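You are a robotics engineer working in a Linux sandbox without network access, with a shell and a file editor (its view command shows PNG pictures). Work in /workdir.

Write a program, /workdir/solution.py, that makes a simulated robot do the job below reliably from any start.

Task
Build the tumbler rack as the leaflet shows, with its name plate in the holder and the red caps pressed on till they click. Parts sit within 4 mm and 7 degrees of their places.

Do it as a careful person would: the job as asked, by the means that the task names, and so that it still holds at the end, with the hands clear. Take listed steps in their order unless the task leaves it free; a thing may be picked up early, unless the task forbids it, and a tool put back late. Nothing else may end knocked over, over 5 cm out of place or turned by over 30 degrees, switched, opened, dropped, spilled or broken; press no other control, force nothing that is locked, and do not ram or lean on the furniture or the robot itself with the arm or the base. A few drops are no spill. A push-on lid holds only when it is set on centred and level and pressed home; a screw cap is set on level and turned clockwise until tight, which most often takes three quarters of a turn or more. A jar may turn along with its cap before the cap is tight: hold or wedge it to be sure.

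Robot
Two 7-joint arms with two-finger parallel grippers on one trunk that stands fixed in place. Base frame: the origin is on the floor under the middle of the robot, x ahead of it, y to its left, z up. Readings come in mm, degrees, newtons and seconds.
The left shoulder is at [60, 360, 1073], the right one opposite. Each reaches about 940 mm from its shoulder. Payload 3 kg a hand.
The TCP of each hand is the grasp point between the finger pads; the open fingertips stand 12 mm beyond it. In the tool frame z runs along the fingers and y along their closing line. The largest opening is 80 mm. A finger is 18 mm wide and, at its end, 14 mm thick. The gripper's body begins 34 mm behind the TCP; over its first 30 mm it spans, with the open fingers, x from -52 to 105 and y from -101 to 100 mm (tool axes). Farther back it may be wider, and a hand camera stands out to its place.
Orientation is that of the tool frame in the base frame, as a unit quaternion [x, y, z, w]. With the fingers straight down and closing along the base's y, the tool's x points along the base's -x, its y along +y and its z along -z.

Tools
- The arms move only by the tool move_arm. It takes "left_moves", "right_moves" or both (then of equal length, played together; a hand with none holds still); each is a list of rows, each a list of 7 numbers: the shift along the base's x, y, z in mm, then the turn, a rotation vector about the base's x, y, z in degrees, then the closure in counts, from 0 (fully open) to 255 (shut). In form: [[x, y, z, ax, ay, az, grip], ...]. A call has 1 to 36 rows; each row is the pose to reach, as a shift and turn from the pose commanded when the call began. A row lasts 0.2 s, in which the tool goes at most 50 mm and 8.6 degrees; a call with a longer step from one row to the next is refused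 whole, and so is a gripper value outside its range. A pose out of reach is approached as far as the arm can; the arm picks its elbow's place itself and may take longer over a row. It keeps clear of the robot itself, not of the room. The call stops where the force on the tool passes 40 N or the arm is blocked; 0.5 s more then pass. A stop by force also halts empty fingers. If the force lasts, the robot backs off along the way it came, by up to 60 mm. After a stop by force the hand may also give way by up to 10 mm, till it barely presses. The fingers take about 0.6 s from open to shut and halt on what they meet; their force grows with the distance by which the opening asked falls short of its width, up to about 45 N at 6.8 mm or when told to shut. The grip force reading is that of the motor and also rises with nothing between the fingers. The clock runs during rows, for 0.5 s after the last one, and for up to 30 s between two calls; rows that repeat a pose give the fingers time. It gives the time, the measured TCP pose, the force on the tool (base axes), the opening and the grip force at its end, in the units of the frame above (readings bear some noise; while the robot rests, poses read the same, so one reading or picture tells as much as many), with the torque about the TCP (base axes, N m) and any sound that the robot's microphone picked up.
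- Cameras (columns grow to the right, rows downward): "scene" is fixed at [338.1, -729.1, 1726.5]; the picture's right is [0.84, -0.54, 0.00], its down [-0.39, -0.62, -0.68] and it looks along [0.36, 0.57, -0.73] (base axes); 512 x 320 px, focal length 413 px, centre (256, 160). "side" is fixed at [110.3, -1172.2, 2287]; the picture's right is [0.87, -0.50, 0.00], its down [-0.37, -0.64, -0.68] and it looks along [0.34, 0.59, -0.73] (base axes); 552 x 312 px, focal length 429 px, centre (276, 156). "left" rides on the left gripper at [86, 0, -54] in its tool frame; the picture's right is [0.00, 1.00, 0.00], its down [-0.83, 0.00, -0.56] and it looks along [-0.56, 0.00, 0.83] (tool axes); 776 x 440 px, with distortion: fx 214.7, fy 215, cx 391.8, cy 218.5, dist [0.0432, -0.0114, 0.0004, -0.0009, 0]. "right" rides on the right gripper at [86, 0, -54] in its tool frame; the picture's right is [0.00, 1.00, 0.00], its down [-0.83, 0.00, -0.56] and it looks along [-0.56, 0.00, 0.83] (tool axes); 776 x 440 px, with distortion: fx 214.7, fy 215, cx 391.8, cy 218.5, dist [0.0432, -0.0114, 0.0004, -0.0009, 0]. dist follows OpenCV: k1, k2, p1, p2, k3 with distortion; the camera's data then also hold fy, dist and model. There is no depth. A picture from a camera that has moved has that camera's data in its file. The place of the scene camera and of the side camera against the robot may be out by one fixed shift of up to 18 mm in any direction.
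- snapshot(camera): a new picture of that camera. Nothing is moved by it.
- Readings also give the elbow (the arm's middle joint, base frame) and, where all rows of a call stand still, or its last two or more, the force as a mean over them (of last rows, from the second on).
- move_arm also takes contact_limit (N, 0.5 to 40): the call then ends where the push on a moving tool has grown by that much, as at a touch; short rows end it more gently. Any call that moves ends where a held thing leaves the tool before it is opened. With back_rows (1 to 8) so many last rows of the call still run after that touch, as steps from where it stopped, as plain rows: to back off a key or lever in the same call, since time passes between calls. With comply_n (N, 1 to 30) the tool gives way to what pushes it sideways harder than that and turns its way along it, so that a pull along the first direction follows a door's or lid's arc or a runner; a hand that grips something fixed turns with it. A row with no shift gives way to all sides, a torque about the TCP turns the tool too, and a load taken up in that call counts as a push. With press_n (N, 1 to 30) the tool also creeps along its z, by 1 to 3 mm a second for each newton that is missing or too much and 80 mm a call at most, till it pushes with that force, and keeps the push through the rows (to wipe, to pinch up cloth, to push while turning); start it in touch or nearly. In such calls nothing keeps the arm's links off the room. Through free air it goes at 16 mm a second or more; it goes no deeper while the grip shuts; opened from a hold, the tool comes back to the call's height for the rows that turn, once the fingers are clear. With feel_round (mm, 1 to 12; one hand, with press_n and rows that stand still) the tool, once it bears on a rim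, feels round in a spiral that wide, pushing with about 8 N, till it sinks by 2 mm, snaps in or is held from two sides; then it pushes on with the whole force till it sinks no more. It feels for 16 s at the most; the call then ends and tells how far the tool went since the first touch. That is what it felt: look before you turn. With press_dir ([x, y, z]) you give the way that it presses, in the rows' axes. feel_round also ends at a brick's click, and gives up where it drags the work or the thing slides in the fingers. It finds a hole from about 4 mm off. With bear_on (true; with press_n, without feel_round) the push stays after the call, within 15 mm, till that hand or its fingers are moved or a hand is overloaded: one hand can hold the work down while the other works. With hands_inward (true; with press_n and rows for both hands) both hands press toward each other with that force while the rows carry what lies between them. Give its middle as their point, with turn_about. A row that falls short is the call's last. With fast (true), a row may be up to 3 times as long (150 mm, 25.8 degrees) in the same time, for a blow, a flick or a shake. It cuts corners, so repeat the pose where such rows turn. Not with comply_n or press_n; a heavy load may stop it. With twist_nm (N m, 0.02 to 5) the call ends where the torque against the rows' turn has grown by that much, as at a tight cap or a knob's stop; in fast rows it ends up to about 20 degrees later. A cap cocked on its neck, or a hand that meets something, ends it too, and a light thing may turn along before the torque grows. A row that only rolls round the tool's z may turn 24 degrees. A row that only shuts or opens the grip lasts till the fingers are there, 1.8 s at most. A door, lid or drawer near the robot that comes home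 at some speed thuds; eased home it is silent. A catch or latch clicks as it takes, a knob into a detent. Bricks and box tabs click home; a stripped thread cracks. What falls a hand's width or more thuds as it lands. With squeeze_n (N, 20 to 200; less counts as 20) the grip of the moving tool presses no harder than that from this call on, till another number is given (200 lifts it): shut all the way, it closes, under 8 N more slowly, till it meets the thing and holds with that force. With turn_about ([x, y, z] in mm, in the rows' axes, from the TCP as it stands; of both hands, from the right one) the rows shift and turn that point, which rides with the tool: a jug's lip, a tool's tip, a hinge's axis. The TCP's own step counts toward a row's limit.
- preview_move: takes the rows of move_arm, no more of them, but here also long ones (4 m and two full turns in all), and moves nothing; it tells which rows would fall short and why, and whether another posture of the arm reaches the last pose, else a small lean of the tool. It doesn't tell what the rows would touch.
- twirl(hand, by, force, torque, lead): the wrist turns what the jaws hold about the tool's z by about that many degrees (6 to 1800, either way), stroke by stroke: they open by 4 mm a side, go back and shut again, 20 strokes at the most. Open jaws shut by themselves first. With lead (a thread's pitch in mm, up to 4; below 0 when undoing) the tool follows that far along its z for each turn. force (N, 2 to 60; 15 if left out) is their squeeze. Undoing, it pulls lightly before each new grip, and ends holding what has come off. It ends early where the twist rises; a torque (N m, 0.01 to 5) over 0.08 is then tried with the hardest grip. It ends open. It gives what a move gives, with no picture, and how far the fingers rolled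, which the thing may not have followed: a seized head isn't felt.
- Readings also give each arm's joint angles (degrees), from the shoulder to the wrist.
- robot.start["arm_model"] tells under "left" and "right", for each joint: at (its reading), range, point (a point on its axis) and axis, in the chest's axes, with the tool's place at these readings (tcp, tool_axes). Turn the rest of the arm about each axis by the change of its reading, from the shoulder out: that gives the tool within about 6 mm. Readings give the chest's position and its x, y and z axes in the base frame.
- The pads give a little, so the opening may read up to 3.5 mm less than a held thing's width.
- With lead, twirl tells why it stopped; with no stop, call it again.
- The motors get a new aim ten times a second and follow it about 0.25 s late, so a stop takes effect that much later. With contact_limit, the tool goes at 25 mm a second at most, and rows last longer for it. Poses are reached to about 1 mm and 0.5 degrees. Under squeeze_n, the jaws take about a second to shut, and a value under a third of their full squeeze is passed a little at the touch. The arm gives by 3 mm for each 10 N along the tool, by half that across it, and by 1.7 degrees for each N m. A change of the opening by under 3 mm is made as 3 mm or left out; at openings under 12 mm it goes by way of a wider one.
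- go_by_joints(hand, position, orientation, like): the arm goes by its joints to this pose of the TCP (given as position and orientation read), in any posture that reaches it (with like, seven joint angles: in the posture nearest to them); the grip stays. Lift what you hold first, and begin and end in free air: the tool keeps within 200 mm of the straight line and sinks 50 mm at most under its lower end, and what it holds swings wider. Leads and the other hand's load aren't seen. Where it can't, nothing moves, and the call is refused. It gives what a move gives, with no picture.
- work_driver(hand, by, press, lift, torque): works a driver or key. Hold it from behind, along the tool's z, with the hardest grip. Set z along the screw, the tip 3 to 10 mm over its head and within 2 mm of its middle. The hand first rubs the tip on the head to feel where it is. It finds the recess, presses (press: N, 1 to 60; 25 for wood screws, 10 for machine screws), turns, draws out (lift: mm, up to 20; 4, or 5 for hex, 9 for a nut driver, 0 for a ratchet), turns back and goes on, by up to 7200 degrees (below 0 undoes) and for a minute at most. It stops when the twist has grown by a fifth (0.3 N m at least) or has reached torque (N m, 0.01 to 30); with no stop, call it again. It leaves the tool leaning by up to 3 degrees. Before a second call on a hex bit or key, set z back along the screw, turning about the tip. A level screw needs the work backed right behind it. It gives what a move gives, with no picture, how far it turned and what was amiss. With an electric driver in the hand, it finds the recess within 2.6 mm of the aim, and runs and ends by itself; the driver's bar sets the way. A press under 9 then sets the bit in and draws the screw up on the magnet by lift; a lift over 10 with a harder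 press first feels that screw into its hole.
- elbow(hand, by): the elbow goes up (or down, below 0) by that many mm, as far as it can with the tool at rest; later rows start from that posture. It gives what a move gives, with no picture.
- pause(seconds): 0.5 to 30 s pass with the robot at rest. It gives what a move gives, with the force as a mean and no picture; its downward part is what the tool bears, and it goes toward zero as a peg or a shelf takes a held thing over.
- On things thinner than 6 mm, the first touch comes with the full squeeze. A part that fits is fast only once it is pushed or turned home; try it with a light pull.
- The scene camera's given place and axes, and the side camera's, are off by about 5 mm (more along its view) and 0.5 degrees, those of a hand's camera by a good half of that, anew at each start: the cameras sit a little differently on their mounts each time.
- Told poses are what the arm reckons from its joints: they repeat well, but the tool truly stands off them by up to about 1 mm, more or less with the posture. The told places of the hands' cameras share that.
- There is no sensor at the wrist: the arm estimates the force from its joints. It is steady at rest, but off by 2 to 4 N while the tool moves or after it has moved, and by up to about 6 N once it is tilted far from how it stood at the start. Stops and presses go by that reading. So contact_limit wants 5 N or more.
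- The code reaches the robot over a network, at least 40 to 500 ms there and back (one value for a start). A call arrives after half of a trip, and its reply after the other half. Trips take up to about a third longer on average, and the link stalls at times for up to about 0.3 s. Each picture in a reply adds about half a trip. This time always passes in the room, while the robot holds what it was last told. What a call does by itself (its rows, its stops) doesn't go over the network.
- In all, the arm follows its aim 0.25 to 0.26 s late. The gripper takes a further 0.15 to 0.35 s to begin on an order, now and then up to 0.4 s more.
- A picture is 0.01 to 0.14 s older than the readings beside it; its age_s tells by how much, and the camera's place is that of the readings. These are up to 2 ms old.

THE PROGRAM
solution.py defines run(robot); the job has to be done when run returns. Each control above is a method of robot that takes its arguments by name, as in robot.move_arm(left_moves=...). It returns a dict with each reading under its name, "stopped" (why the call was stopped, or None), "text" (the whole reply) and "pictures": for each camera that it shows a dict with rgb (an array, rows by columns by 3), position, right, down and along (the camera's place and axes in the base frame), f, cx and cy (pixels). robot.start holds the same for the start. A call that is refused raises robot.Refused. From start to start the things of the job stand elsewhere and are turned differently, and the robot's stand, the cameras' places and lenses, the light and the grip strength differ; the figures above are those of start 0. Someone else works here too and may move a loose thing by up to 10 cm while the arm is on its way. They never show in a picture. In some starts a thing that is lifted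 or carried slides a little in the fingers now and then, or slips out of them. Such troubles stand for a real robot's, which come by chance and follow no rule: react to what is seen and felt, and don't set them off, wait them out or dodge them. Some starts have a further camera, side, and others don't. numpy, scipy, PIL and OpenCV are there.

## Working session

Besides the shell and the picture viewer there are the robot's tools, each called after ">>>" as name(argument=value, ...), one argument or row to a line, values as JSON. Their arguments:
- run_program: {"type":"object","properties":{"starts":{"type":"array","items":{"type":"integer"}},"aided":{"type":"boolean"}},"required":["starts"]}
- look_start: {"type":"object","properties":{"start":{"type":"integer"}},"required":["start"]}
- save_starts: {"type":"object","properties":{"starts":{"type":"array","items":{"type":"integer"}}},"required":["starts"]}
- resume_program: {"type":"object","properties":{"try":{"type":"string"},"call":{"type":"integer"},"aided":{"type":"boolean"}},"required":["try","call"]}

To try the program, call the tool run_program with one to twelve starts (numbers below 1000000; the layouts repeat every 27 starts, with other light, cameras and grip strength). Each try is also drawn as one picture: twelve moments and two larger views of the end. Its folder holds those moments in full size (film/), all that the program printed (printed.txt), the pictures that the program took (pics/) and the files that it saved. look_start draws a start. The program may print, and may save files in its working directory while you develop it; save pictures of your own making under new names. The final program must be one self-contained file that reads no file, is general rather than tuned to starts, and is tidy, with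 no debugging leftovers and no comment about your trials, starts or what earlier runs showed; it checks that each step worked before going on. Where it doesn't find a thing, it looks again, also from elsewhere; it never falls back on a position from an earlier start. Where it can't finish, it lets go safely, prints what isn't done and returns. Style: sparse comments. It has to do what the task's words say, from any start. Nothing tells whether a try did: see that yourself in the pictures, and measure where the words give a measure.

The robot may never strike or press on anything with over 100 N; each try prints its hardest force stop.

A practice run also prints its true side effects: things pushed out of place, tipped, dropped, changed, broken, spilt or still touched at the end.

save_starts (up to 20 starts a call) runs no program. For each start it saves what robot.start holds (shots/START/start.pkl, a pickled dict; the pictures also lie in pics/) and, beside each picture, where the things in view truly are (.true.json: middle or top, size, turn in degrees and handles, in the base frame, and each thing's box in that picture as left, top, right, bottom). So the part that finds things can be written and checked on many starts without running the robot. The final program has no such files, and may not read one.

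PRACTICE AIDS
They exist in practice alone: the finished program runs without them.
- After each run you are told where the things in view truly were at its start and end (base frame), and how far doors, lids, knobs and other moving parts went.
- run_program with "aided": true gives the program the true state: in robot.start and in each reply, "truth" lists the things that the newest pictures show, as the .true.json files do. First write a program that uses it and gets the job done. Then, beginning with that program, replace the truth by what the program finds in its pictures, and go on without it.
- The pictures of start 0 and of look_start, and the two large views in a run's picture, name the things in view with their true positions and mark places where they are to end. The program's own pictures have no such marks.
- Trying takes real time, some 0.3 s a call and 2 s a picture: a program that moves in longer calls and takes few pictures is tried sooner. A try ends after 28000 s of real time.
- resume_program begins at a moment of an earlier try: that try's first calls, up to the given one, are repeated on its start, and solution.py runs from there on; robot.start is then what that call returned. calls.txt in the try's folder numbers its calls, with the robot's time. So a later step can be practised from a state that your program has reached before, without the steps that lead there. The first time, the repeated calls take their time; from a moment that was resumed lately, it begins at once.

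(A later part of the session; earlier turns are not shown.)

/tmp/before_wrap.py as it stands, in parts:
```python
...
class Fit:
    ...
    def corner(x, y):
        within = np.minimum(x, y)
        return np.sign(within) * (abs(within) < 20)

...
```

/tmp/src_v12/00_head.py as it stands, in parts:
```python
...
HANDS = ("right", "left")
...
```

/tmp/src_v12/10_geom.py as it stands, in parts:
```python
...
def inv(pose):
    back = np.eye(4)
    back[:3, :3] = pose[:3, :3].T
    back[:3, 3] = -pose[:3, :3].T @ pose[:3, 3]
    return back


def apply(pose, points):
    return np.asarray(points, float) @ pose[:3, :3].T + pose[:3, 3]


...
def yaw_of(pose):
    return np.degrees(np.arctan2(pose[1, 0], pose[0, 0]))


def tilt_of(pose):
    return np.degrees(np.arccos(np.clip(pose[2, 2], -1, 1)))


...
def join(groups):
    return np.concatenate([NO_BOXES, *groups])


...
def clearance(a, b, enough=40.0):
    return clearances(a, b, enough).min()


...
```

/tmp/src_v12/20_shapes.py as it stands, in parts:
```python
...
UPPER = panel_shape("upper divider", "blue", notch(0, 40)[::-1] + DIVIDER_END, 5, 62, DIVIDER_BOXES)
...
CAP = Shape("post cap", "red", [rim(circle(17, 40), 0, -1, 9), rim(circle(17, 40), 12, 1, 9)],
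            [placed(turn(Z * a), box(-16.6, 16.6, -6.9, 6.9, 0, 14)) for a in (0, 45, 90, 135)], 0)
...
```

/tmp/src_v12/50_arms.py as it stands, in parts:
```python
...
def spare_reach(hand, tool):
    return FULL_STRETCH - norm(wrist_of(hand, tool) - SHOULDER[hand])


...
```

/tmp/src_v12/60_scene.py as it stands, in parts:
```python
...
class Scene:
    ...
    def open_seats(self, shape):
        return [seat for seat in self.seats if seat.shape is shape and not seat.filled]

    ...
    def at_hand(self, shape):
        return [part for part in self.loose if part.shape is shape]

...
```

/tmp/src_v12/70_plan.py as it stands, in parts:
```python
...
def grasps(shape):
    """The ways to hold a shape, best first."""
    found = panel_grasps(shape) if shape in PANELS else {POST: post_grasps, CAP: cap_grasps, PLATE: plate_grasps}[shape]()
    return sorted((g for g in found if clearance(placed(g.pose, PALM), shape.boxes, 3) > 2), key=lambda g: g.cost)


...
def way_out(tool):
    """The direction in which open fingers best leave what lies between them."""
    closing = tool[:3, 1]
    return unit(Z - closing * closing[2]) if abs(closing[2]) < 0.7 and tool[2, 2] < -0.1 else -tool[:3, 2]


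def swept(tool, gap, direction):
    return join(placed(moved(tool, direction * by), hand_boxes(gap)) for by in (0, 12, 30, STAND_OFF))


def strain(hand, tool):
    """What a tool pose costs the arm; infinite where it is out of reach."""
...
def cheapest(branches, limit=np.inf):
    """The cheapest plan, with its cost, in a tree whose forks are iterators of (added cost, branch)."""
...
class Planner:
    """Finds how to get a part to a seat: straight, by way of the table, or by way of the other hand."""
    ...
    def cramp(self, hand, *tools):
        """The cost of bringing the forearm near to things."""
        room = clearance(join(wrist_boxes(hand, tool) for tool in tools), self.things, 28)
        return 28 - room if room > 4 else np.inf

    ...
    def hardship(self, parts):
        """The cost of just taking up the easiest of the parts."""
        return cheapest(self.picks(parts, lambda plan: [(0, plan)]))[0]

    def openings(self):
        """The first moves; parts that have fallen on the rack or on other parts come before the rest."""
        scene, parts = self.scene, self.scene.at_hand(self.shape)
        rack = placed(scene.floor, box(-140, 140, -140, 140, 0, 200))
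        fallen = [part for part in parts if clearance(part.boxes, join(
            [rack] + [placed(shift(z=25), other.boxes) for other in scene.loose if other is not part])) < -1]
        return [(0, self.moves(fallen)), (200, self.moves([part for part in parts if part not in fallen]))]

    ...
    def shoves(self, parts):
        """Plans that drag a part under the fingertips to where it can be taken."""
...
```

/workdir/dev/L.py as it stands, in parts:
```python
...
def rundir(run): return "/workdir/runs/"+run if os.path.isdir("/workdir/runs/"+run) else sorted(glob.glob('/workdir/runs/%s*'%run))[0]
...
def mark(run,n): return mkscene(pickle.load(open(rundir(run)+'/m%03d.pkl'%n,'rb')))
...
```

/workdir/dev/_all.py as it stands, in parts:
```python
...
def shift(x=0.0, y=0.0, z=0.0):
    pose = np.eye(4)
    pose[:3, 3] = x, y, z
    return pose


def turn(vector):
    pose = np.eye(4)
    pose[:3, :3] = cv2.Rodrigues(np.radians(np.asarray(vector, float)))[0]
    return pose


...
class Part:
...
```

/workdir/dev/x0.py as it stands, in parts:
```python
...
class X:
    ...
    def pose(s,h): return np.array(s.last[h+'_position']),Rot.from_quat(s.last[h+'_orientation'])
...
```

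```bash
cd /workdir && cat src/50_arms.py; cat dev/t71.py; cat dev/L.py
```

```text
# ---------------------------------------------------------------- arms

SHOULDER = {hand: np.array([60.0, 360.0 * side, 1073.0]) for hand, side in SIDE.items()}
FULL_STRETCH = 719.3
OPEN = 80.0
GIVE = 0.66  # mm for each newton of a press
WRIST = join(placed(shift(88) @ turn(Y * angle), box(-43, 43, -50, 128, -18, 18)) for angle in (0, 45, 90, 135))


def wrist_of(hand, tool):
    axis = tool[:3, 2]
    behind = tool[:3, 3] - 207 * axis
    toward = SHOULDER[hand] - behind
    return behind + 88 * unit(toward - axis * (toward @ axis))


def spare_reach(hand, tool):
    return FULL_STRETCH - norm(wrist_of(hand, tool) - SHOULDER[hand])


def elbow_of(hand, wrist):
    span = SHOULDER[hand] - wrist
    return wrist + 0.55 * span + Z * np.sqrt(max(0.0, 393 ** 2 - (0.55 * norm(span)) ** 2))


def wrist_angles(hand, tool):
    """Estimates of the forearm's twist and of the tool's roll, each from the middle of its range."""
    forearm = unit(tool[:3, 3] - 207 * tool[:3, 2] + 90 * Z - elbow_of(hand, wrist_of(hand, tool)))
    toward, under = -forearm @ tool[:3, :3], unit(forearm * forearm[2] - Z)
    twist = np.arccos(np.clip(tool[:3, 2] @ under / max(norm(toward[:2]), 1e-6), -1, 1))
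    return np.degrees(twist), wrap(SIDE[hand] * np.degrees(np.arctan2(toward[1], toward[0])) + 45)


def arm_boxes(hand, tool):
    """Rough boxes round the wrist and the forearm."""
    wrist, behind = wrist_of(hand, tool), tool[:3, 3] - 207 * tool[:3, 2]
    boxes = []
    for a, b, half in ((behind, wrist, 46), (wrist, elbow_of(hand, wrist), 50)):
        along = unit(b - a)
        across = unit(np.cross(along, Z + 1e-3))
        boxes.append([(a + b) / 2, along, across, np.cross(along, across), [norm(b - a) / 2 + 35, half + 20, half]])
    return np.array(boxes)


def wrist_boxes(hand, tool, last_joint=None):
    """The forearm's end, which stands out to one side; the last joint's angle is estimated unless given."""
    x, y, _ = apply(inv(tool), wrist_of(hand, tool))
    return placed(tool @ upright(0, 0, -207, np.degrees(np.arctan2(y, x)) if last_joint is None else -last_joint), WRIST)


def lean_and_heading(hand, tool):
    """Splits a tool's turn; the heading is counted the way round that the wrist can go."""
    lean = unit(np.cross(-Z, tool[:3, 2])) * np.degrees(np.arccos(np.clip(-tool[2, 2], -1, 1)))
    out = tool[:3, 3] - SHOULDER[hand]
    easy = np.degrees(np.arctan2(out[1], out[0])) - 45 * SIDE[hand]
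    about = easy + SIDE[hand] * wrist_angles(hand, tool)[1]
    return np.r_[lean, about + wrap(yaw_of(turn(-lean) @ tool) + 180 - about)]


def way(hand, poses, stride=45.0, twist=8.0):
    """Evenly spaced poses along the legs between the given ones, without the first."""
    steps = []
    for a, b in zip(poses, poses[1:]):
        start, end = (np.r_[pose[:3, 3], lean_and_heading(hand, pose)] for pose in (a, b))
        change = end - start
        count = int(max(norm(change[:3]) / stride, (norm(change[3:6]) + abs(change[6])) / twist)) + 1
        for k in range(1, count + 1):
            at = start + change * k / count
            steps.append(shift(*at[:3]) @ turn(at[3:6]) @ tool_at((0, 0, 0), at[6]))
    return steps


def halting(hand, poses, stride=45.0):
    """Like way, with a halt at each pose so that no corner is cut."""
    legs = [way(hand, leg, stride) for leg in zip(poses, poses[1:]) if not close_to(*leg, 0.5, 0.5)]
    return [pose for leg in legs for pose in leg + leg[-1:]]


class Arms:
    def __init__(self, robot):
        self.robot, self.reading = robot, robot.start
        self.aim = {hand: self.tool(hand) for hand in HANDS}
        self.opening = {hand: OPEN for hand in HANDS}
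        self.clicked = False
        self.sunk = dict.fromkeys(HANDS, 0.0)  # how far a press has left the robot's aim below the tool

    def tool(self, hand):
        pose = shift(*self.reading[hand + "_position"])
        pose[:3, :3] = Rotation.from_quat(self.reading[hand + "_orientation"]).as_matrix()
        return pose

    def gap(self, hand):
        return self.reading[hand + "_finger_gap"]

    def boxes(self, hand):
        return join([placed(self.tool(hand), hand_boxes(self.gap(hand))), arm_boxes(hand, self.tool(hand))])

    def rows(self, hand, poses):
        counts = int(round(255 * (1 - self.opening[hand] / OPEN)))
        rows, spin = [], np.zeros(3)
        for pose in poses:
            step = step_between(self.aim[hand], pose)
            spin = min(step[3:], step[3:] - 360 * unit(step[3:]), key=lambda same, last=spin: norm(same - last))
            rows.append([*map(float, step[:3]), *map(float, spin), counts])
        return rows

    def call(self, control, **arguments):
        try:
            self.reading = getattr(self.robot, control)(**arguments)
        except self.robot.Refused as refusal:
            raise Setback(f"a move was refused ({refusal})") from refusal
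        self.clicked |= bool(re.search("heard:.*(snap|click)", self.reading["text"]))

    def play(self, poses, **options):
        """Runs the poses given for each hand; returns why it stopped early, or None."""
        length = max(len(p) for p in poses.values())
        poses = {hand: p + p[-1:] * (length - len(p)) for hand, p in poses.items()}
        size = 36 if all(close_to(self.aim[hand], pose, np.inf, 160) for hand, p in poses.items() for pose in p) else 20
        for first in range(0, length, size):
            batch = {hand: p[first:first + size] for hand, p in poses.items()}
            self.call("move_arm", **{hand + "_moves": self.rows(hand, p) for hand, p in batch.items()}, **options)
            stopped = self.reading["stopped"]
            LOG.move(self, batch, options)  # DEV
            for hand, p in batch.items():
                lag = step_between(p[-1], self.tool(hand))
                lost = stopped or norm(lag[:3]) > 2.5 or norm(lag[3:]) > 1.2
                self.aim[hand] = moved(p[-1], lag * (1.0 if lost else 0.3))
                self.sunk[hand] += GIVE * options.get("press_n", 0)
            if stopped:
                return stopped
        return None

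    def move(self, hand, *poses, stride=45.0, **options):
        return self.play({hand: way(hand, [self.aim[hand], *poses], stride)}, **options)

    def move_exactly(self, hand, *poses, **options):
        """Moves on from where the tool is read to be, which takes out its standing lag."""
        self.aim[hand] = self.tool(hand)
        return self.move(hand, *poses, **options)

    def withdraw(self, hand, step):
        sunk, self.sunk[hand] = self.sunk[hand], 0.0
        return self.move_exactly(hand, moved(self.tool(hand), step + sunk * Z), stride=45 if sunk else 20)

    def move_both(self, poses):
        return self.play({hand: way(hand, [self.aim[hand], *p]) for hand, p in poses.items()})

    def nudge(self, hand, step, **options):
        return self.move(hand, moved(self.aim[hand], np.asarray(step, float)), **options)

    def grip(self, hand, opening):
        self.opening[hand] = float(np.clip(opening, 0, OPEN))
        self.play({hand: [self.aim[hand]]})

    def twisted(self, hand):
        return abs(np.array(self.reading[hand + "_joint angles"])[[2, 4]]).max() > 55

    def unwind(self, hand):
        """Brings a twisted arm back to its easy posture; the tool ends where it is."""
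        if self.twisted(hand):
            with contextlib.suppress(Setback):
                self.call("go_by_joints", hand=hand, position=self.reading[hand + "_position"],
                          orientation=self.reading[hand + "_orientation"], like=[0, -5, 0, 135, 0, 50, 0])
            self.aim[hand] = self.tool(hand)
            LOG('  unwound', hand, self.reading[hand + "_joint angles"])  # DEV

    def can_follow(self, hand, poses):
        steps = way(hand, [self.aim[hand], *poses], 250, 40)
        try:
            text = self.robot.preview_move(**{hand + "_moves": self.rows(hand, steps)})["text"]
        except self.robot.Refused as refusal:
            LOG('  refused', refusal)  # DEV
            return False
        if "short" in text: LOG('  preview', len(steps), text[:600])  # DEV
        return "short" not in text


from L import *
seen=set()
for d in sorted(glob.glob('/workdir/runs/0[23]*/log.txt'))[::-1]:
    run=d.split('/')[3]; n=int(run.split('start')[1])%27
    if n not in (1,5,10,12,19,20,21,23,25) or run<'027': continue
    ms=sorted(int(os.path.basename(f)[1:-4]) for f in glob.glob(rundir(run)+'/m*.pkl'))
    for m in ms:
        try: sc=mark(run,m)
        except Exception: continue
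        caps=sc.at_hand(CAP)
        if len(sc.open_seats(CAP))==1 and len(caps)==1 and caps[0].pose[0,3]>905:
            t=time.time(); P=Planner(sc,CAP,{h:[] for h in HANDS}); c,p=cheapest(P.openings()); part=caps[0]
            if p:
                tool=part.pose@p.grasp.pose; tip=apply(tool,-np.clip(20*tool[2,:3],-1,1)*(9,12,12.3)); st=(p.target-part.pose)[:3,3]
                print(run,'L%d'%n,part.pose[:3,3].round(),round(tilt_of(part.pose)),'%.1f'%c,'SHOVE %s behind %.1f'%(st.round(),-(tip-part.pose[:3,3])@unit(st)) if not p.grasp.width else 'seat' if p.seat else 'spot',lean_and_heading(p.hand,tool)[[0,1,3]].round(),'spare %.1f'%spare_reach(p.hand,tool),'pitch %.0f'%(180-tilt_of(p.grasp.pose)),'%.0fs'%(time.time()-t),flush=True)
            else: print(run,n,part.pose[:3,3].round(),'NONE')
            break
import glob,pickle,os,time,sys,json
from PIL import Image, ImageDraw
_src=''.join(open(f).read() for f in sorted(glob.glob('/workdir/src/[0-9]*.py')))
if open('/workdir/dev/_all.py').read()!=_src:
    _t='/workdir/dev/_all%d.tmp'%os.getpid(); open(_t,'w').write(_src); os.replace(_t,'/workdir/dev/_all.py')
from _all import *
np.set_printoptions(suppress=True,precision=2,linewidth=200)
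from cam import load,stack
def told(p):
    T=np.eye(4); T[:3,:3]=Rotation.from_matrix(np.c_[p['right'],p['down'],p['along']]).as_matrix(); T[:3,3]=p['position']; return T
def toolp(p):
    T=np.eye(4); T[:3,:3]=Rotation.from_quat(p['quat']).as_matrix(); T[:3,3]=p['tcp']; return T
def draw(view,items,s=2,crop=None,screens=NO_BOXES,flip=True):
    im=Image.fromarray(view.picture['rgb']); im=im.resize((int(im.width*s),int(im.height*s)),Image.BICUBIC); d=ImageDraw.Draw(im)
    for sh,pose in items:
        i=visible_edges(view,sh,pose,screens)
        if not len(i): continue
        t=Trace(view,sh,pose,i,2); m,st=t.misses(pose)
        for (u,v),mm in zip((t.pixels+.5)*s,m): d.rectangle([u-1,v-1,u,v],fill=(0,255,255) if abs(mm)<.8 else (255,0,255))
    if crop is not None: im=im.crop([int(c*s) for c in crop])
    return im.rotate(180) if flip and view.rgb.shape[1]==776 else im
def pic(view):
    p=dict(view.picture); p['position']=view.eye; p['right'],p['down'],p['along']=view.camera[:3,:3].T; return p
def rel(a,b): return step_between(np.eye(4),inv(a)@b)

def dl(run,pat='*'):
    return [dict(pickle.load(open(f,'rb')),file=os.path.basename(f)) for f in sorted(glob.glob('/workdir/runs/%s/d*_%s.pkl'%(run,pat)))]
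def truth(s):
    out={}
    for f in glob.glob('/workdir/shots/%d/pics/*.true.json'%s):
        for t in json.load(open(f))['things']: out[(t['name'],tuple(t['centre']) if 'centre' in t else tuple(t.get('top',())))]=t
    return list(out.values())
def grid(ims,out,cols=2,labels=None):
    W=max(i.width for i in ims);H=max(i.height for i in ims)
    M=Image.new('RGB',(W*cols,H*((len(ims)+cols-1)//cols)))
    for k,i in enumerate(ims):
        i=i.copy()
        if labels: ImageDraw.Draw(i).text((4,2),str(labels[k]),fill=(255,255,0),font_size=18,stroke_width=2,stroke_fill=(0,0,0))
        M.paste(i,((k%cols)*W,(k//cols)*H))
    M.save(out)
def img(d,s=1):
    im=Image.fromarray(d['picture']['rgb']).rotate(180); return im.resize((int(im.width*s),int(im.height*s)),Image.LANCZOS) if s!=1 else im
SURV=[0,4,9,11,13,16,17,18,19,21,23,24]
def mkview(d,mount=None):
    return View(d['picture'],d['tool']@mount if mount is not None else told(d['picture']),join([placed(d['tool'],grown(hand_boxes(d['gap'])[:8],3)),d['other']]))
SHAPES={s.name:s for s in (POST,WALL,LOWER,UPPER,PLATE,CAP)}
def rundir(run): return "/workdir/runs/"+run if os.path.isdir("/workdir/runs/"+run) else sorted(glob.glob('/workdir/runs/%s*'%run))[0]
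def vlist(run): return sorted(int(os.path.basename(f)[1:-4]) for f in glob.glob(rundir(run)+'/v*.pkl'))
def vw(run,n):
    d=pickle.load(open(rundir(run)+'/v%03d.pkl'%n,'rb'))
    pics=sorted((f for f in glob.glob(rundir(run)+'/pics/*.png')),key=lambda f:int(os.path.basename(f).split('_')[0]))
    vs=vlist(run); f=pics[len(pics)-len(vs)+vs.index(n)]; assert d['hand'] in f
    v=View(dict(d['picture'],rgb=np.array(Image.open(f).convert('RGB'))),d['camera'],d['screens']); v.hand,v.tool,v.gap,v.state,v.n=d['hand'],d['tool'],d['gap'],d['state'],n
    return v
def mkscene(state,arms=None):
    sc=Scene(arms); LOG.restore(sc,state); return sc
def mark(run,n): return mkscene(pickle.load(open(rundir(run)+'/m%03d.pkl'%n,'rb')))
def plist(run): return sorted((f for f in glob.glob(rundir(run)+'/pics/*.png') if 'left' in f or 'right' in f),key=lambda f:int(os.path.basename(f).split('_')[0]))[2:]
def pv(f,other=None):
    p=json.load(open(f[:-4]+'.json')); p['rgb']=np.array(Image.open(f).convert('RGB'))
    cam=told(p); tool=cam@inv(MOUNT)
    v=View(p,cam,placed(tool,grown(join([finger_boxes(84),PALM[:1]]),2))); v.tool=tool; v.hand='left' if 'left' in f else 'right'; v.name=os.path.basename(f)[:-4]
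    return v
```

```bash
cd /workdir/dev && cat > t76.py <<'E'
from L import *
for run in ('040_start2327','040_start2575'):
    ms=sorted(int(os.path.basename(f)[1:-4]) for f in glob.glob(rundir(run)+'/m*.pkl'))
    print(run,ms[-5:])
    for m in ms:
        try: sc=mark(run,m)
        except Exception as e: continue
        caps=sc.at_hand(CAP)
        if len(sc.open_seats(CAP))<=2 and len(sc.open_seats(UPPER))==0:
            print(m,[c.pose[:3,3].round() for c in caps],len(sc.open_seats(CAP)))
E
python3 t76.py; grep -n "SETBACK no way" -B6 ../runs/040_start2327/log.txt | cut -c1-250
```

```text
040_start2327 [279, 301, 320, 339, 357]
339 [array([ 762., -487.,  740.]), array([ 940., -377.,  743.])] 2
357 [] 1
040_start2575 [284, 306, 340, 359, 377]
359 [array([ 777., -491.,  740.]), array([ 939., -425.,  743.])] 2
377 [] 1
506-  lowered [0.1 0.6 0.1 0.1 0.  0.3]
507-      #355 t642 r 8 [581.1 117.2 858.9] [-1.  0. 91.] err [ 2.   2.  -1.8  0.6 -0.7 -0.2] F [-4.5 -3.7 29.6] M [-0.17, 0.04, 0.08] gap 32.70 q [ 41  43   2  87  -2  50 -46] {'press_n': 30.0, 'press_dir': [0, 0, -1]} heard: snap
508-  pressed [ 2.3  2.8 -1.7  0.7 -0.7  0.1] True
509-      #356 t644 r 1 [583.1 119.2 857.1] [-0. -0. 90.] err [ 0.   0.4  0.1 -0.1  0.1 -0. ] F [-0.2  0.   0.1] M  gap 45.50 q [ 41  43   2  87  -2  50 -46]  
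510-      #357 t645 r 2 [582.6 119.6 942. ] [-1. -0. 90.] err [ -1.5  -3.5 -18.2  -0.4   0.7  -0. ] F [-0.4 -0.9 -0.7] M  gap 45.50 q [ 41  37   2  87  -2  57 -47]  
511-MARK 357 1398 s real
512:SETBACK no way is found to bring the next post cap to its place 
```

```bash
cd /workdir && cat src/60_scene.py
```

```text
# ---------------------------------------------------------------- what is where

class Part:
    def __init__(self, shape, pose):
        self.shape, self.pose, self.tries = shape, pose, 0

    @property
    def boxes(self):
        return placed(self.pose, self.shape.boxes)

    @property
    def middle(self):
        return apply(self.pose, self.shape.middle)


class Seat(Part):
    """A part's place in the floor's frame; depth is the way from its first touch to home."""

    def __init__(self, shape, depth, x, y, z, yaw=0.0):
        super().__init__(shape, upright(x, y, z, yaw))
        self.depth, self.filled = depth, False

    def misfit(self, pose):
        return norm(apply(pose, self.shape.middle) - self.middle) + np.radians(tilt_of(pose)) * self.shape.high[0] / 2

    def holds(self, pose):
        """Whether a part so posed is at least partly in this seat."""
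        offs = pose[:3, 3] - self.pose[:3, 3], apply(pose, self.shape.middle) - self.middle
        return (tilt_of(pose) < (45 if self.shape is PLATE else 20)
                and any(norm(off[:2]) < 8 and -4 < off[2] < self.depth for off in offs))


def lies_over(points, pose, shape):
    return (abs(apply(inv(pose), points)[..., :2]) < shape.high[:2]).all(-1)


def rack_seats():
    foot = FLOOR_TOP - TENON
    return ([Seat(PLATE, TENON, -142, 0, foot, 90)]
            + [Seat(POST, TENON, x, y, foot) for x, y in square(POST_PITCH)]
            + [Seat(WALL, 80, x, y, FLOOR_TOP, 90 * bool(x)) for x, y in fourfold([(POST_PITCH, 0)])]
            + [Seat(LOWER, 79, x, 0, FLOOR_TOP, 90) for x in (-NOTCH, NOTCH)]
            + [Seat(UPPER, 79, 0, y, FLOOR_TOP) for y in (-NOTCH, NOTCH)]
            + [Seat(CAP, PEG_TOP - POST_TOP, x, y, foot + POST_TOP) for x, y in square(POST_PITCH)])


# What stands on the mats, in a mat's frame, and the furniture, from the table's front right corner.
PANEL_SLOTS = [shift(0, 31 * (k - 3.5), MAT_TOP) for k in range(8)]
PLATE_SLOT = upright(-90, 0, MAT_TOP, 90)
COMBS = join(box(x - 9, x + 9, -117, 117, 0, 34) for x in (-74, 74))
NESTS = join([box(77, 103, y - 13, y + 13, 0, 26.5) for y in (-93, -31, 31, 93)] + [box(-98, -82, -26, 26, 0, 22)])
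TABLE_TOP = box(0, 800, 0, 1250, -60, 0)
FURNITURE = join([box(275, 600, -200, 23, 0, 86), box(330, 560, -200, -60, 0, 180), box(368, 520, 1010, 1250, 0, 50),
                  box(40, 285, 1108, 1250, 0, 60), placed(shift(x=412) @ turn(Y * 30), box(0, 10, 280, 800, 0, 330))])
LAUNDRY = {"red": box(290, 590, -330, -25, 0, 150), "green": join([box(60, 270, 1005, 1108, 0, 4), FURNITURE[3:4]])}


class Scene:
    def __init__(self, arms):
        self.arms = arms
        self.mounts = dict.fromkeys(HANDS, MOUNT)
        self.seats, self.loose, self.mats = rack_seats(), [], {}
        self.floor = self.corner = None
        self.panel_lost = False  # it might be standing on top of the rack
        self.rack_missed = 0  # in how many pictures in a row

    @property
    def ground(self):
        return join([placed(self.corner, TABLE_TOP)] + [placed(mat, MAT.boxes) for mat in self.mats.values()])

    @property
    def fixtures(self):
        return join(map(placed, (self.mats["left"], self.mats["right"], self.corner), (COMBS, NESTS, FURNITURE)))

    @property
    def clutter(self):
        return grown(placed(self.corner, join([FURNITURE, LAUNDRY["green"]])), 8)

    def look(self, hand):
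        picture = self.arms.robot.snapshot(camera=hand)["pictures"][hand]
        tool = self.arms.tool(hand)
        fingers = placed(tool, grown(join([finger_boxes(self.arms.gap(hand) + 4), PALM[:1]]), 2))
        view = View(picture, tool @ self.mounts[hand], join([fingers, self.arms.boxes(OTHER[hand])]))
        view.hand, view.tool = hand, tool
        LOG.view(view, self)  # DEV
        return view

    def level(self, points):
        on_mat = sum(lies_over(points, mat, MAT) for mat in self.mats.values())
        return TABLE + np.maximum(FLOOR_TOP * lies_over(points, self.floor, FLOOR), MAT_TOP * on_mat)

    def is_safe(self, point):
        """Whether a part lying there is well on the table and within reach."""
        return (apply(inv(self.corner), point)[:2] > 35).all() and point[0] < 920

    def rack(self):
        """The floor with the parts that sit on it."""
        parts = [seat for seat in self.seats if seat.filled]
        return Shape("rack", "tan", [FLOOR.edges, HOLDER.edges] + [placed_edges(p.pose, p.shape.edges) for p in parts],
                     [FLOOR.boxes] + [p.boxes for p in parts])

    def rack_boxes(self):
        return placed(self.floor, join([FLOOR.boxes] + [seat.boxes for seat in self.seats if seat.filled]))

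    def work_place(self):
        """Where the floor is best built on: squared up, as near as it is borne, and between the mats."""
        pose = upright(0, 0, self.floor[2, 3], 90 * round(yaw_of(self.floor) / 90))
        outline = apply(pose, corners(FLOOR.boxes))
        right = apply(self.mats["right"], corners(MAT.boxes))[:, 1].max() - outline[:, 1].min() + 14
        left = apply(self.mats["left"], corners(MAT.boxes))[:, 1].min() - outline[:, 1].max() - 14
        x = self.corner[0, 3] + 12 - min(apply(pose, seat.middle)[0] for seat in self.seats)
        return shift(min(x, self.floor[0, 3]), np.clip(0, right, left) if right < left else (right + left) / 2) @ pose

    def parts(self, without=None):
        seated = [Part(s.shape, self.floor @ s.pose) for s in self.seats if s.filled and s is not without]
        return [Part(FLOOR, self.floor)] + seated + [part for part in self.loose if part is not without]

    def screens(self, without=None):
        return join([self.fixtures] + [part.boxes for part in self.parts(without)])

    def obstacles(self):
        if self.corner is None:
            return NO_BOXES
        return join([self.ground, self.screens()]
                    + [placed(self.floor, box(-150, 150, -150, 150, 0, 195))] * self.panel_lost)

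    def open_seats(self, shape):
        return [seat for seat in self.seats if seat.shape is shape and not seat.filled]

    def plate_slots(self):
        return self.mats["right"] @ PLATE_SLOT, self.floor @ self.seats[0].pose

    def at_hand(self, shape):
        return [part for part in self.loose if part.shape is shape]

    def missing(self, shape):
        return len(self.open_seats(shape)) - len(self.at_hand(shape))

    def map_table(self, views):
        """Finds the floor, the mats and the table's corner, and sets the cameras right by the floor."""
        fits = [(view, find_floor(view)) for view in views]
        fits = [(view, fit.pose) for view, fit in fits if fit.score > 0.68 and fit.count > 300]
        if any(sum(view.hand == hand for view, _ in fits) < 2 for hand in HANDS):
            raise Setback("the rack floor is not found")
        fits = [(view, pose @ turn(Z * 90 * round(wrap(yaw_of(fits[0][1]) - yaw_of(pose)) / 90))) for view, pose in fits]
        sides = [turn(Z * yaw) for yaw in (0, 90, 180, 270)]
        scores = [sum(Fit(HOLDER, pose @ side, [view], (0.5, 0.5, 0.5, 0.1, 0.1, 0.1), reaches=(2,)).score ** 2
                      for view, pose in fits) for side in sides]
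        LOG('holder', np.array(scores))  # DEV
        side = sides[int(np.argmax(scores))]
        self.mounts, self.floor, misfit = calibrate([(v.hand, v.tool, inv(v.camera) @ pose @ side) for v, pose in fits])
        if misfit > 6 or max(scores) < 1.3 * sorted(scores)[-2]:
            raise Setback("the pictures of the rack floor do not agree")
        for view in views:
            view.camera = view.tool @ self.mounts[view.hand]
        for hand, side in SIDE.items():
            fit = find_mat(views, sorted((0, 640 * side)), placed(self.floor, FLOOR.boxes))
            LOG('mat', fit.pose, fit.score)  # DEV
            if fit.score < 0.3:
                raise Setback(f"the {hand} mat is not found")
            self.mats[hand] = fit.pose
        self.corner = shift(*[find_table_edge(views, self.mats["right"], *ways) for ways in ((X, -Y), (Y, -X))], TABLE)

    def follow_mats(self, views):
        """Notes where a mat and the parts on it now lie if it has been pushed."""
        screens = join(part.boxes for part in self.parts())
        for hand, mat in self.mats.items():
            known = Fit(MAT, mat, views, (1, 1, 0.1, 0.01, 0.01, 0.3), screens, (2,))
            found = find_mat(views, mat[1, 3] + [-260, 260], screens)
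            LOG('  mat', hand, known.score, known.count, found.score, step_between(mat, found.pose))  # DEV
            if (min(known.count, found.count) > 150 and found.score > max(1.4 * known.score, 0.5)
                    and close_to(found.pose, mat, 120, 20)):
                self.mats[hand] = found.pose
                for part in self.loose:
                    if lies_over(part.middle, mat, MAT):
                        part.pose = found.pose @ inv(mat) @ part.pose

    def clashes(self, shape, pose, slack):
        """The known parts that the shape would run into; on the rack, panels of different kinds may interlock."""
        return [part for part in self.parts() if clearance(placed(pose, shape.boxes), part.boxes) < -slack
                and (part in self.loose or part.shape is shape or not (shape in PANELS and part.shape in PANELS))]

    def has_room(self, shape, pose, slack):
        """Whether the shape could be there, given that loose parts of other shapes may have been pushed aside."""
        return (clearance(placed(pose, shape.boxes), self.ground) > -slack
                and all(part in self.loose and part.shape is not shape for part in self.clashes(shape, pose, slack)))

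    def accept(self, shape, fit, views, least=0.5):
        """Notes a fitted part as loose or as sitting in a seat, if the fit is to be believed."""
        part = Part(shape, right_way_up(fit.pose, views) if shape is CAP else fit.pose)
        if shape is PLATE and not any(close_to(part.pose, slot, 6, 5) for slot in self.plate_slots()):
            name = lettering(part.pose, views, self.screens())
            part.pose = part.pose @ PLATE.swung(Y * 180 * (name < 0))
            LOG('  ink', 100 * name)  # DEV
            least = 0.72 if abs(name) > 0.015 else np.inf
        seats = [seat for seat in self.open_seats(shape) if seat.holds(inv(self.floor) @ part.pose)]
        clashes = self.clashes(shape, fit.pose, 4)
        plain = fit.score + coloured(shape, fit.pose, views, self.screens()) > 1.55 and fit.count > 120
        room = self.has_room(shape, fit.pose, 8) if plain else self.has_room(shape, fit.pose, 4) and not clashes
        good = fit.score > least and fit.count > 30 and is_there(shape, fit, views, self.screens()) and bool(seats or room)
        LOG('  found' if good else '  not', shape.name, part.pose, fit.score, fit.count, coloured(shape, fit.pose, views, self.screens()), len(seats), [p.shape.name for p in clashes])  # DEV
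        if good and seats and shape is not CAP and seats[0].misfit(inv(self.floor) @ part.pose) < 3:
            seats[0].filled = True
        elif good:
            later = STEPS[STEPS.index(shape) + 1:]
            self.loose = [other for other in self.loose if other not in clashes or other.shape not in later] + [part]
        return good

    def find_in_stands(self, views):
        """Looks for the panels in their comb, and for the plate in its stand and in its holder."""
        def nearest(pose):
            return sorted(views, key=lambda view: norm(view.eye - pose[:3, 3]))[:3]

        slots, near = [self.mats["left"] @ slot for slot in PANEL_SLOTS], nearest(self.mats["left"])
        for slot in slots:
            others = join(placed(other, WALL.boxes) for other in slots if other is not slot)
            shape = max(PANELS, key=lambda s: coloured(s, slot, near, others))
            if self.missing(shape) > 0 and not self.clashes(shape, slot, 1):
                fit = polished(shape, lambda pose: Fit(shape, pose, near, (4, 3, 1, 1, 0.5, 2), others, (3, 2)),
                               [slot], (0, 1))
                if abs((inv(slot) @ fit.pose)[1, 3]) < 5:
                    self.accept(shape, fit, near, 0.38)
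        stand, holder = self.plate_slots()
        if self.missing(PLATE) > 0:
            guesses = [stand @ shift(y=y) for y in (-3, 0, 3)]
            self.accept(PLATE, fit_loose(PLATE, guesses, nearest(stand), self.screens(), self.level), nearest(stand), 0.6)
        if self.missing(PLATE) > 0:
            self.accept(PLATE, fit_seated(PLATE, holder, nearest(holder), self.screens()), nearest(holder), 0.7)

    def evidence(self, shape, view):
        """Per pixel: a vote on a further part of this shape, and the distance up to which it holds."""
        screens = self.screens()
        if shape is PLATE:
            image = white_evidence(view, self.ground[:1], join([self.ground[1:], screens]), self.clutter)
        else:
            laundry = placed(self.corner, LAUNDRY.get(shape.colour, NO_BOXES))
            image = colour_evidence(view, shape.colour,
                                    join([laundry] + [p.boxes for p in self.parts() if p.shape is shape]))
        if shape in (POST, PLATE):
            grid, bare = grid_seen(view, self.floor)
            image[view.shows(placed(self.floor, grown(FLOOR.boxes, 1))) & ~grid & ((image > 0) | (shape is POST))] = 0
            image[bare] = -1
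        return np.dstack([cv2.GaussianBlur(np.float32(image), (0, 0), 1.2),
                          view.distances(join([view.screens, screens])) + 6])

    def find_scattered(self, shape, views, around, radius):
        space = apply(self.corner, lattice((0, 0, 0), (470, 1120, 170 if shape in PANELS else 130), 5.0).reshape(-1, 3))
        space = space[norm(space[:, :2] - around[:2]) < radius]
        space = space[~inside(space, grown(placed(self.corner, FURNITURE), [8, 8, 50]))]
        while self.missing(shape) > 0:
            screens = self.screens()
            images = [self.evidence(shape, view) for view in views]
            poses = [pose for group in likely_poses(shape, views, images, space, self.level)
                     for pose in [p for p in group if self.has_room(shape, p, 10 + shape.size[2] / 2)
                                  and coloured(shape, p, views, screens) > 0.4][:2]]
            groups = [variants(shape, pose, self.level) for pose in poses]
            if shape is PLATE:
                groups += plates_on_edge(views, self.floor, self.clutter, (space[:, 1].min(), space[:, 1].max()))
                groups += [[slot @ shift(x, 0, z) @ PLATE.swung(Y * spin)
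                            for x, z, spin in lattice((-8, 7, -32), (8, 15, 32), 8).reshape(-1, 3)]
                           for slot in self.plate_slots()]
            fits = [best_fit(fit_anywhere(shape, guess, views, (4, 4, 4, 4, 4, 8), screens) for guess in group)
                    for group in groups]
            fits = sorted((fit for fit in fits if fit.count > 30 and self.has_room(shape, fit.pose, 8)),
                          key=lambda fit: -fit.score)
            finals = (best_fit(fit_loose(shape, [end], views, screens, self.level) for end in either_end(shape, fit.pose))
                      for fit in fits[:3])
            if not any(self.accept(shape, fit, views, 0.5 + (shape in PANELS) * 18 / (fit.count + 1)) for fit in finals):
                return

    def forget_absent(self, views):
        for part in list(self.loose):
            screens = self.screens(part)
            seen = sum(view.sees(apply(part.pose, part.shape.skin), screens)[1].mean() for view in views)
            if seen > 0.5 and coloured(part.shape, part.pose, views, screens) < 0.25:
                LOG('  forget', part.shape.name, part.pose)  # DEV
                self.loose.remove(part)

    def register(self, view, point, screens=NO_BOXES, just_seen=False):
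        """The floor's pose as this picture has it, most exact near the point; if just seen, a poor fit will do."""
        rack = self.rack()
        screens = join([screens] + [part.boxes for part in self.loose])

        def fit_from(pose):
            return Fit(rack, pose, [view], (3, 3, 1.5, 0.2, 0.2, 1), screens, frame=shift(*point))

        fit = fit_from(self.floor)
        if fit.count < 25:
            LOG('  register blind')  # DEV
            return self.floor
        enough = plain = 0.62
        if fit.score < plain:
            enough = np.clip(1.55 * np.median([fit_from(shift(*off) @ self.floor).score for off in circle(14, 5)]),
                             0.42, plain)
            fit = best_fit([fit] + [fit_from(shift(*off) @ self.floor) for off in circle(2, 4)])
        if len(self.open_seats(WALL)) > 2:
            fit = on_right_bars(fit_from, fit)
        if just_seen and fit.score > 0.3 and close_to(fit.pose, self.floor, 5, 1.5):
            LOG('  register again', view.hand, fit.score, enough, fit.count, step_between(self.floor, fit.pose))  # DEV
            return fit.pose
        if fit.score < plain:
            found = find_floor(view, rack, yaw_of(self.floor)).pose
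            found = polished(rack, fit_from, [fit.pose, upright(*found[:2, 3], TABLE, yaw_of(found))], (0, 1, 5))
            if fit.score < enough or found.score > fit.score + 0.08 and found.count > 200:
                fit, enough = found, max(enough, 0.52)
        LOG('  register', view.hand, fit.score, enough, fit.count, step_between(self.floor, fit.pose))  # DEV
        self.rack_missed = self.rack_missed + 1 if fit.score < enough else 0
        if self.rack_missed:
            raise Setback("the rack is not seen")
        at = apply(inv(fit.pose), point)
        self.floor = upright(*point[:2], TABLE, yaw_of(fit.pose)) @ shift(*-at[:2])
        return fit.pose

    def shows_rack(self, view, point, screens=NO_BOXES):
        try:
            self.register(view, point, screens)
        except Setback:
            return False
        return True

    def aligned(self, views, point, screens):
        """Those of the pictures that show the rack, with their cameras set right by it."""
        for view in views:
            with contextlib.suppress(Setback):
                seen = self.register(view, point, screens, just_seen=True)
                view.camera = self.floor @ inv(seen) @ view.camera
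                yield view

    def confirm(self, view, part):
        """Measures a loose part anew; where the fingers hide its edges, its colour will do."""
        screens = self.screens(part)
        lean = 0.7 if norm(step_between(part.pose, rested(part.shape, part.pose, self.level))) < 4 else 2

        def fit_from(pose):
            return Fit(part.shape, pose, [view], (2.5, 2.5, 1, lean, lean, 4), screens, frame=shift(*part.middle))

        fit = best_fit(fit_from(shift(*off) @ part.pose) for off in [(0, 0), *circle(3, 4)])
        LOG('  confirm', part.shape.name, fit.score, fit.count, coloured(part.shape, fit.pose, [view], screens), step_between(part.pose, fit.pose))  # DEV
        if is_there(part.shape, fit, [view], screens):
            part.pose = fit.pose
        elif fit.count > 10 or coloured(part.shape, part.pose, [view], screens) < 0.9:
            raise Setback(f"the {part.shape.name} is no longer where it was")

    def inspect(self, views, seat):
        """The part as it sits at a seat, and by how much it is out of place; None if there is none."""
        def fit_from(pose):
            return Fit(shape, pose, views, (1, 1, 3, 2, 2, 2), screens, (4, 2), pose)

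        shape, screens, home = seat.shape, self.screens(seat), self.floor @ seat.pose
        seated = fit_seated(shape, home, views, screens)
        fit = polished(shape, fit_from, [raised(home, z) for z in np.arange(0, seat.depth + 5, 5)], (2, 3, 4))
        LOG('  seated', seated.score, 'free', fit.score, step_between(home, fit.pose))  # DEV
        fit = seated if seated.score > fit.score - 0.12 else fit
        off = step_between(home @ shift(*shape.middle), fit.pose @ shift(*shape.middle))  # DEV
        LOG('  inspect', shape.name, fit.score, fit.count, coloured(shape, fit.pose, views, screens), off)  # DEV
        if is_there(shape, fit, views, screens):
            return Part(shape, fit.pose), seat.misfit(inv(self.floor) @ fit.pose)
        return None, np.inf
```

```bash
cd /workdir/dev && cat > t76.py <<'E'
from L import *
for run,m0,m1 in (('040_start2327',339,357),('040_start2575',359,377)):
    s0=mark(run,m0); sc=mark(run,m1)
    part=s0.at_hand(CAP)[1]; sc.loose=[part]
    print(run,part.pose[:3,3],part.pose[:3,2],'mat',sc.mats['right'][:3,3],yaw_of(sc.mats['right']),'corner',sc.corner[:3,3], 'in mat',apply(inv(sc.mats['right']),part.pose[:3,3]))
    P=Planner(sc,CAP,{h:[] for h in HANDS})
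    t=time.time()
    print('hardship',P.hardship([part]),time.time()-t)
    print('pushers',len(P.pushers(part)),[(round(c,1),spare_reach(h,tl).round(1)) for c,h,tl,o in P.pushers(part)[:5]])
    print('shove',cheapest(P.shoves([part]))[0],time.time()-t)
    print('all',cheapest(P.openings())[0])
    # best spare reach for grasps
    L=[]
    for g in grasps(CAP):
        tool=part.pose@g.pose
        if strain('right',tool)<np.inf:
            boxes = join([swept(tool, g.opening, way_out(tool)), swept(tool, g.width, Z)])
            L.append((spare_reach('right',tool),clearance(boxes,P.solid,5),clearance(boxes,P.others(part),12),P.cramp('right',tool),180-tilt_of(g.pose)))
    L=np.array(L); print(len(L)); 
    ok=L[(L[:,1]>0.3)]; print('solid ok',len(ok)); print(ok[np.argsort(-ok[:,2])][:10])
E
python3 t76.py
```

```text
040_start2327 [ 939.84 -376.92  743.37] [0.24 0.02 0.97] mat [ 774.5  -333.59  740.04] 0.04897077220819676 corner [ 540.5  -545.59  740.  ] in mat [165.3  -43.47   3.32]
hardship inf 0.35975122451782227
pushers 57 [(np.float64(4.4), np.float64(11.8)), (np.float64(4.6), np.float64(9.9)), (np.float64(4.6), np.float64(10.2)), (np.float64(4.6), np.float64(6.9)), (np.float64(4.7), np.float64(9.4))]
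shove inf 1.0565648078918457
all inf
92
solid ok 41
[[ 8.13  5.   -0.2   0.   52.  ]
 [ 5.17  5.   -0.92  0.   52.  ]
 [ 8.42  5.   -1.46  0.   52.  ]
 [ 8.05  4.97 -1.85  0.   52.  ]
 [ 5.45  4.67 -2.18  0.   52.  ]
 [ 5.09  4.25 -2.57  0.   52.  ]
 [ 8.34  3.53 -3.1   0.   52.  ]
 [ 5.37  2.82 -3.83  0.   52.  ]
 [11.47  5.   -6.75  0.   57.  ]
 [ 8.51  5.   -7.48  0.   57.  ]]
040_start2575 [ 938.91 -425.29  743.09] [0.23 0.03 0.97] mat [ 774.41 -334.76  739.97] -0.0037926166448912883 corner [ 542.41 -546.76  740.  ] in mat [164.51 -90.53   3.12]
hardship inf 0.1532740592956543
pushers 43 [(np.float64(4.5), np.float64(12.0)), (np.float64(4.6), np.float64(16.9)), (np.float64(4.6), np.float64(11.3)), (np.float64(4.7), np.float64(9.4)), (np.float64(4.8), np.float64(16.1))]
shove inf 0.7995996475219727
all inf
81
solid ok 27
[[ 6.42  3.6  -1.6   0.   52.  ]
 [ 3.52  2.97 -2.31  0.   52.  ]
 [ 8.44  5.   -2.53  0.   52.  ]
 [ 5.44  4.92 -2.63  0.   52.  ]
 [ 6.32  1.58 -3.25  0.   52.  ]
 [ 8.32  3.81 -3.39  0.   52.  ]
 [ 3.42  0.95 -3.97  0.   52.  ]
 [ 5.33  3.13 -4.08  0.   52.  ]
 [ 9.82  3.34 -8.16 15.77 57.  ]
 [11.14  5.   -8.29  0.   57.  ]]
```

```bash
cd /workdir && for r in runs/0[234]*; do n=${r##*start}; n=${n%%_*}; if [ -f $r/log.txt ]; then l=$((n%27)); grep -h "found post cap \[ *9[2-9]" $r/log.txt | head -1 | sed "s|^|L$l ${r#runs/}|" | cut -c1-120; fi; done | sort -V; for r in runs/0[34]*; do n=${r##*start}; l=$((n%27)); if [ $l = 5 -o $l = 10 ]; then echo $r L$l $(grep -c "SETBACK no way" $r/log.txt) $(tail -1 $r/printed.txt); fi; done
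```

```text
L1 020_start1  found post cap [ 920.4 -391.1  748.4] yaw -17.4 tilt 0.0 0.82 80 0.89 0
L1 027_start55  found post cap [ 920.5 -391.   748.2] yaw -34.7 tilt 0.0 0.87 79 0.90 0
L1 029_start1  found post cap [ 920.7 -391.   748.4] yaw -0.3 tilt 0.0 0.83 85 0.92 0 []
L1 033_start1  found post cap [ 920.5 -391.   748.3] yaw -0.4 tilt 0.0 0.81 83 0.91 0 []
L1 035_start595  found post cap [ 920.9 -391.7  748.2] yaw -18.4 tilt 0.0 0.83 79 0.90 0 []
L1 039_start1216  found post cap [ 920.7 -391.1  748.4] yaw -17.7 tilt 0.0 0.83 84 0.92 0 []
L4 028_start4  found post cap [ 929.8 -297.2  747.9] yaw -14.8 tilt 0.1 0.95 91 0.95 0
L4 030_start4  found post cap [ 930. -297.  748.] yaw 3.1 tilt 0.0 0.93 93 0.96 0 []
L4 036_start760  found post cap [ 929.2 -297.3  748.1] yaw 19.1 tilt 0.1 0.92 91 0.96 0 []
L4 039_start1273  found post cap [ 929.  -297.3  748.4] yaw -13.7 tilt 0.1 0.89 102 0.93 0 []
L5 020_start5  found post cap [ 939.4 -377.8  744.9] yaw 0.7 tilt 11.0 0.83 110 0.81 0
L5 021_start32  found post cap [ 939.5 -378.8  743.6] yaw -21.5 tilt 13.3 0.86 112 0.93 0
L5 022_start32  found post cap [ 940.1 -378.6  743.4] yaw 5.3 tilt 12.5 0.84 105 0.89 0
L5 023_start59  found post cap [ 939.6 -378.4  746.3] yaw 1.3 tilt 8.3 0.84 108 0.80 0
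L5 027_start86  found post cap [ 940.  -378.8  743.5] yaw 19.1 tilt 13.7 0.87 115 0.93 0
L5 029_start5  found post cap [ 938.2 -377.7  745.5] yaw -4.3 tilt 12.7 0.83 111 0.86 0 []
L5 033_start5  found post cap [ 939.  -378.   745.1] yaw 12.8 tilt 10.9 0.83 112 0.80 0 []
L5 035_start626  found post cap [ 938.1 -378.8  745.8] yaw -0.3 tilt 12.8 0.82 106 0.92 0 []
L5 038_start1031  found post cap [ 938.3 -377.9  744.4] yaw 19.6 tilt 16.1 0.88 115 0.95 0 []
L5 040_start2327  found post cap [ 939.8 -376.9  743.4] yaw 23.0 tilt 13.9 0.84 117 0.92 0 []
L6 027_start60  found post cap [ 920.1 -420.4  748. ] yaw -0.8 tilt 0.1 0.92 106 0.96 0
L10 020_start10  found post cap [ 935.3 -424.   746.1] yaw 5.9 tilt 14.8 0.86 83 0.91 0
L10 027_start64  found post cap [ 936.6 -422.4  744.2] yaw 5.5 tilt 17.3 0.71 108 0.69 0
L10 029_start10  found post cap [ 937.7 -424.6  745.3] yaw 5.0 tilt 12.9 0.86 84 0.84 0 []
L10 033_start10  found post cap [ 936.3 -423.4  745.6] yaw 5.0 tilt 15.2 0.85 82 0.90 0 []
L10 035_start685  found post cap [ 935.7 -423.3  743.8] yaw -0.2 tilt 16.4 0.84 45 0.88 0 []
L10 036_start847  found post cap [ 934.6 -422.8  744. ] yaw 6.1 tilt 17.0 0.85 83 0.93 0 []
L10 038_start1063  found post cap [ 935.7 -424.2  746.1] yaw -2.6 tilt 13.5 0.72 106 0.59 0 []
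L10 040_start2575  found post cap [ 938.9 -425.3  743.1] yaw -1.9 tilt 13.3 0.69 106 0.59 0 []
L12 020_start12  found post cap [ 922.  -266.1  748.3] yaw 1.4 tilt 0.1 0.90 107 0.95 0
L12 023_start39  found post cap [ 922.4 -265.9  748.2] yaw 4.3 tilt 0.1 0.89 108 0.92 0
L12 027_start66  found post cap [ 922.2 -266.3  748. ] yaw -11.5 tilt 0.1 0.86 108 0.94 0
L12 029_start12  found post cap [ 921.9 -265.5  748. ] yaw -1.6 tilt 0.0 0.88 107 0.96 0 []
L12 030_start66  found post cap [ 921.7 -266.4  748.3] yaw 3.0 tilt 0.1 0.86 109 0.93 0 []
L12 031_start66  found post cap [ 921.8 -266.4  748.1] yaw 23.2 tilt 0.1 0.87 110 0.91 0 []
L12 036_start876  found post cap [ 923.2 -266.1  748.1] yaw -17.0 tilt 0.1 0.91 106 0.96 0 []
L12 038_start1092  found post cap [ 922.  -266.4  748.3] yaw -0.1 tilt 0.1 0.90 122 0.96 0 []
L13 026_start13  found post cap [ 920.3 -359.4  748.6] yaw -22.0 tilt 0.1 0.88 129 0.95 0
L13 032_start13  found post cap [ 920.2 -359.6  748.4] yaw -20.7 tilt 0.1 0.91 129 0.95 0 []
L19 027_start73  found post cap [ 929.2 -365.6  747.8] yaw 15.9 tilt 0.1 0.86 90 0.93 0
L19 038_start1126  found post cap [ 929.9 -364.9  748.1] yaw 16.9 tilt 0.1 0.80 84 0.90 0 []
L19 040_start2827  found post cap [ 929.8 -364.5  748.3] yaw -0.6 tilt 0.0 0.74 86 0.83 0 []
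L20 020_start20  found post cap [ 927.7 -330.8  748.7] yaw 6.7 tilt 19.3 0.81 125 0.85 0
L20 027_start74  found post cap [ 928.8 -330.4  746.9] yaw 25.8 tilt 19.9 0.90 131 0.94 0
L20 029_start20  found post cap [ 926.7 -330.4  748.5] yaw 6.3 tilt 21.9 0.84 124 0.92 0 []
L20 033_start20  found post cap [ 928.3 -330.9  747.4] yaw -3.2 tilt 20.1 0.86 127 0.89 0 []
L20 036_start992  found post cap [ 927.7 -330.8  746.9] yaw -46.3 tilt 22.7 0.89 182 0.97 0 []
L20 038_start1154  found post cap [ 929.7 -330.8  746.8] yaw -9.6 tilt 21.2 0.88 135 0.93 0 []
L21 021_start48  found post cap [ 924.7 -412.6  747.3] yaw 0.1 tilt 22.7 0.79 71 0.77 0
L21 022_start48  found post cap [ 925.6 -413.1  747.2] yaw -18.9 tilt 20.0 0.80 69 0.67 0
L21 032_start21  found post cap [ 923.2 -411.9  749.5] yaw 0.2 tilt 19.3 0.72 76 0.60 0 []
L21 039_start1506  found post cap [ 924.6 -411.7  749.3] yaw -18.6 tilt 17.2 0.72 72 0.64 0 []
L21 040_start2505  found post cap [ 923.3 -412.1  748.8] yaw -17.7 tilt 20.4 0.84 70 0.71 0 []
L23 027_start77  found post cap [ 932.7 -440.   745.8] yaw -4.1 tilt 14.5 0.78 102 0.73 0
L23 033_start23  found post cap [ 932.9 -440.3  747.2] yaw -2.9 tilt 13.4 0.75 103 0.72 0 []
L23 036_start1022  found post cap [ 931.3 -438.6  747.1] yaw -11.4 tilt 17.5 0.85 99 0.87 0 []
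L23 038_start1184  found post cap [ 931.2 -439.1  746.6] yaw -5.9 tilt 16.6 0.85 106 0.86 0 []
L23 040_start2912  found post cap [ 933.1 -439.4  745. ] yaw 6.8 tilt 15.3 0.81 107 0.83 0 []
L24 032_start24  found post cap [ 920.5 -304.3  748.1] yaw 0.8 tilt 0.0 0.72 111 0.89 0 []
L24 035_start537  found post cap [ 921.1 -304.2  748.2] yaw 1.7 tilt 0.1 0.87 115 0.95 0 []
L24 040_start2103  found post cap [ 921.1 -303.7  748.3] yaw 7.5 tilt 0.0 0.78 118 0.89 0 []
runs/033_start10 L10 1 The rack is built.
runs/033_start5 L5 4 Not fitted: 1 x post cap
runs/035_start626 L5 0 The rack is built.
runs/035_start685 L10 0 The rack is built.
runs/036_start847 L10 0 The rack is built.
runs/038_start1031 L5 0 The rack is built.
runs/038_start1063 L10 0 The rack is built.
runs/040_start2327 L5 1 The rack is built.
runs/040_start2575 L10 1 The rack is built.
```

```bash
cd /workdir/dev && cat > t77.py <<'E'
from L import *
import _all
rng=np.random.default_rng(1)
def test(label):
    rng=np.random.default_rng(1)
    for run,m0,m1,base in (('040_start2327',339,357,(939,-378,744.3)),('040_start2575',359,377,(936.5,-424,744.8))):
        sc=mark(run,m1); res=[]
        for k in range(24):
            pose=shift(*(base+rng.normal(0,1,3)*(1.2,1,1)))@turn([rng.normal(0,2),rng.normal(13.5,2),0])@turn(Z*rng.uniform(0,15))
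            part=Part(CAP,pose); sc.loose=[part]
            P=Planner(sc,CAP,{h:[] for h in HANDS})
            c,p=cheapest(P.openings())
            res.append('-' if not p else 'S' if not p.grasp.width else '%d/%.0f'%(180-tilt_of(p.grasp.pose),spare_reach('right',pose@p.grasp.pose)))
        print(label,run,' '.join(res),flush=True)
test('now')
E
time python3 t77.py
```

```text
now 040_start2327 52/7 46/4 46/4 52/5 46/6 52/5 - 46/4 46/7 46/4 44/6 52/7 52/6 46/5 46/5 46/4 46/5 52/5 46/5 52/8 - 46/6 46/6 52/8
now 040_start2575 52/9 44/7 46/3 52/8 S 44/7 S 52/10 S - 52/6 S 46/4 44/3 52/6 52/7 44/7 52/7 S 52/5 46/5 57/8 52/8 52/6
real	1m8.560s
user	1m8.672s
sys	0m0.072s
```

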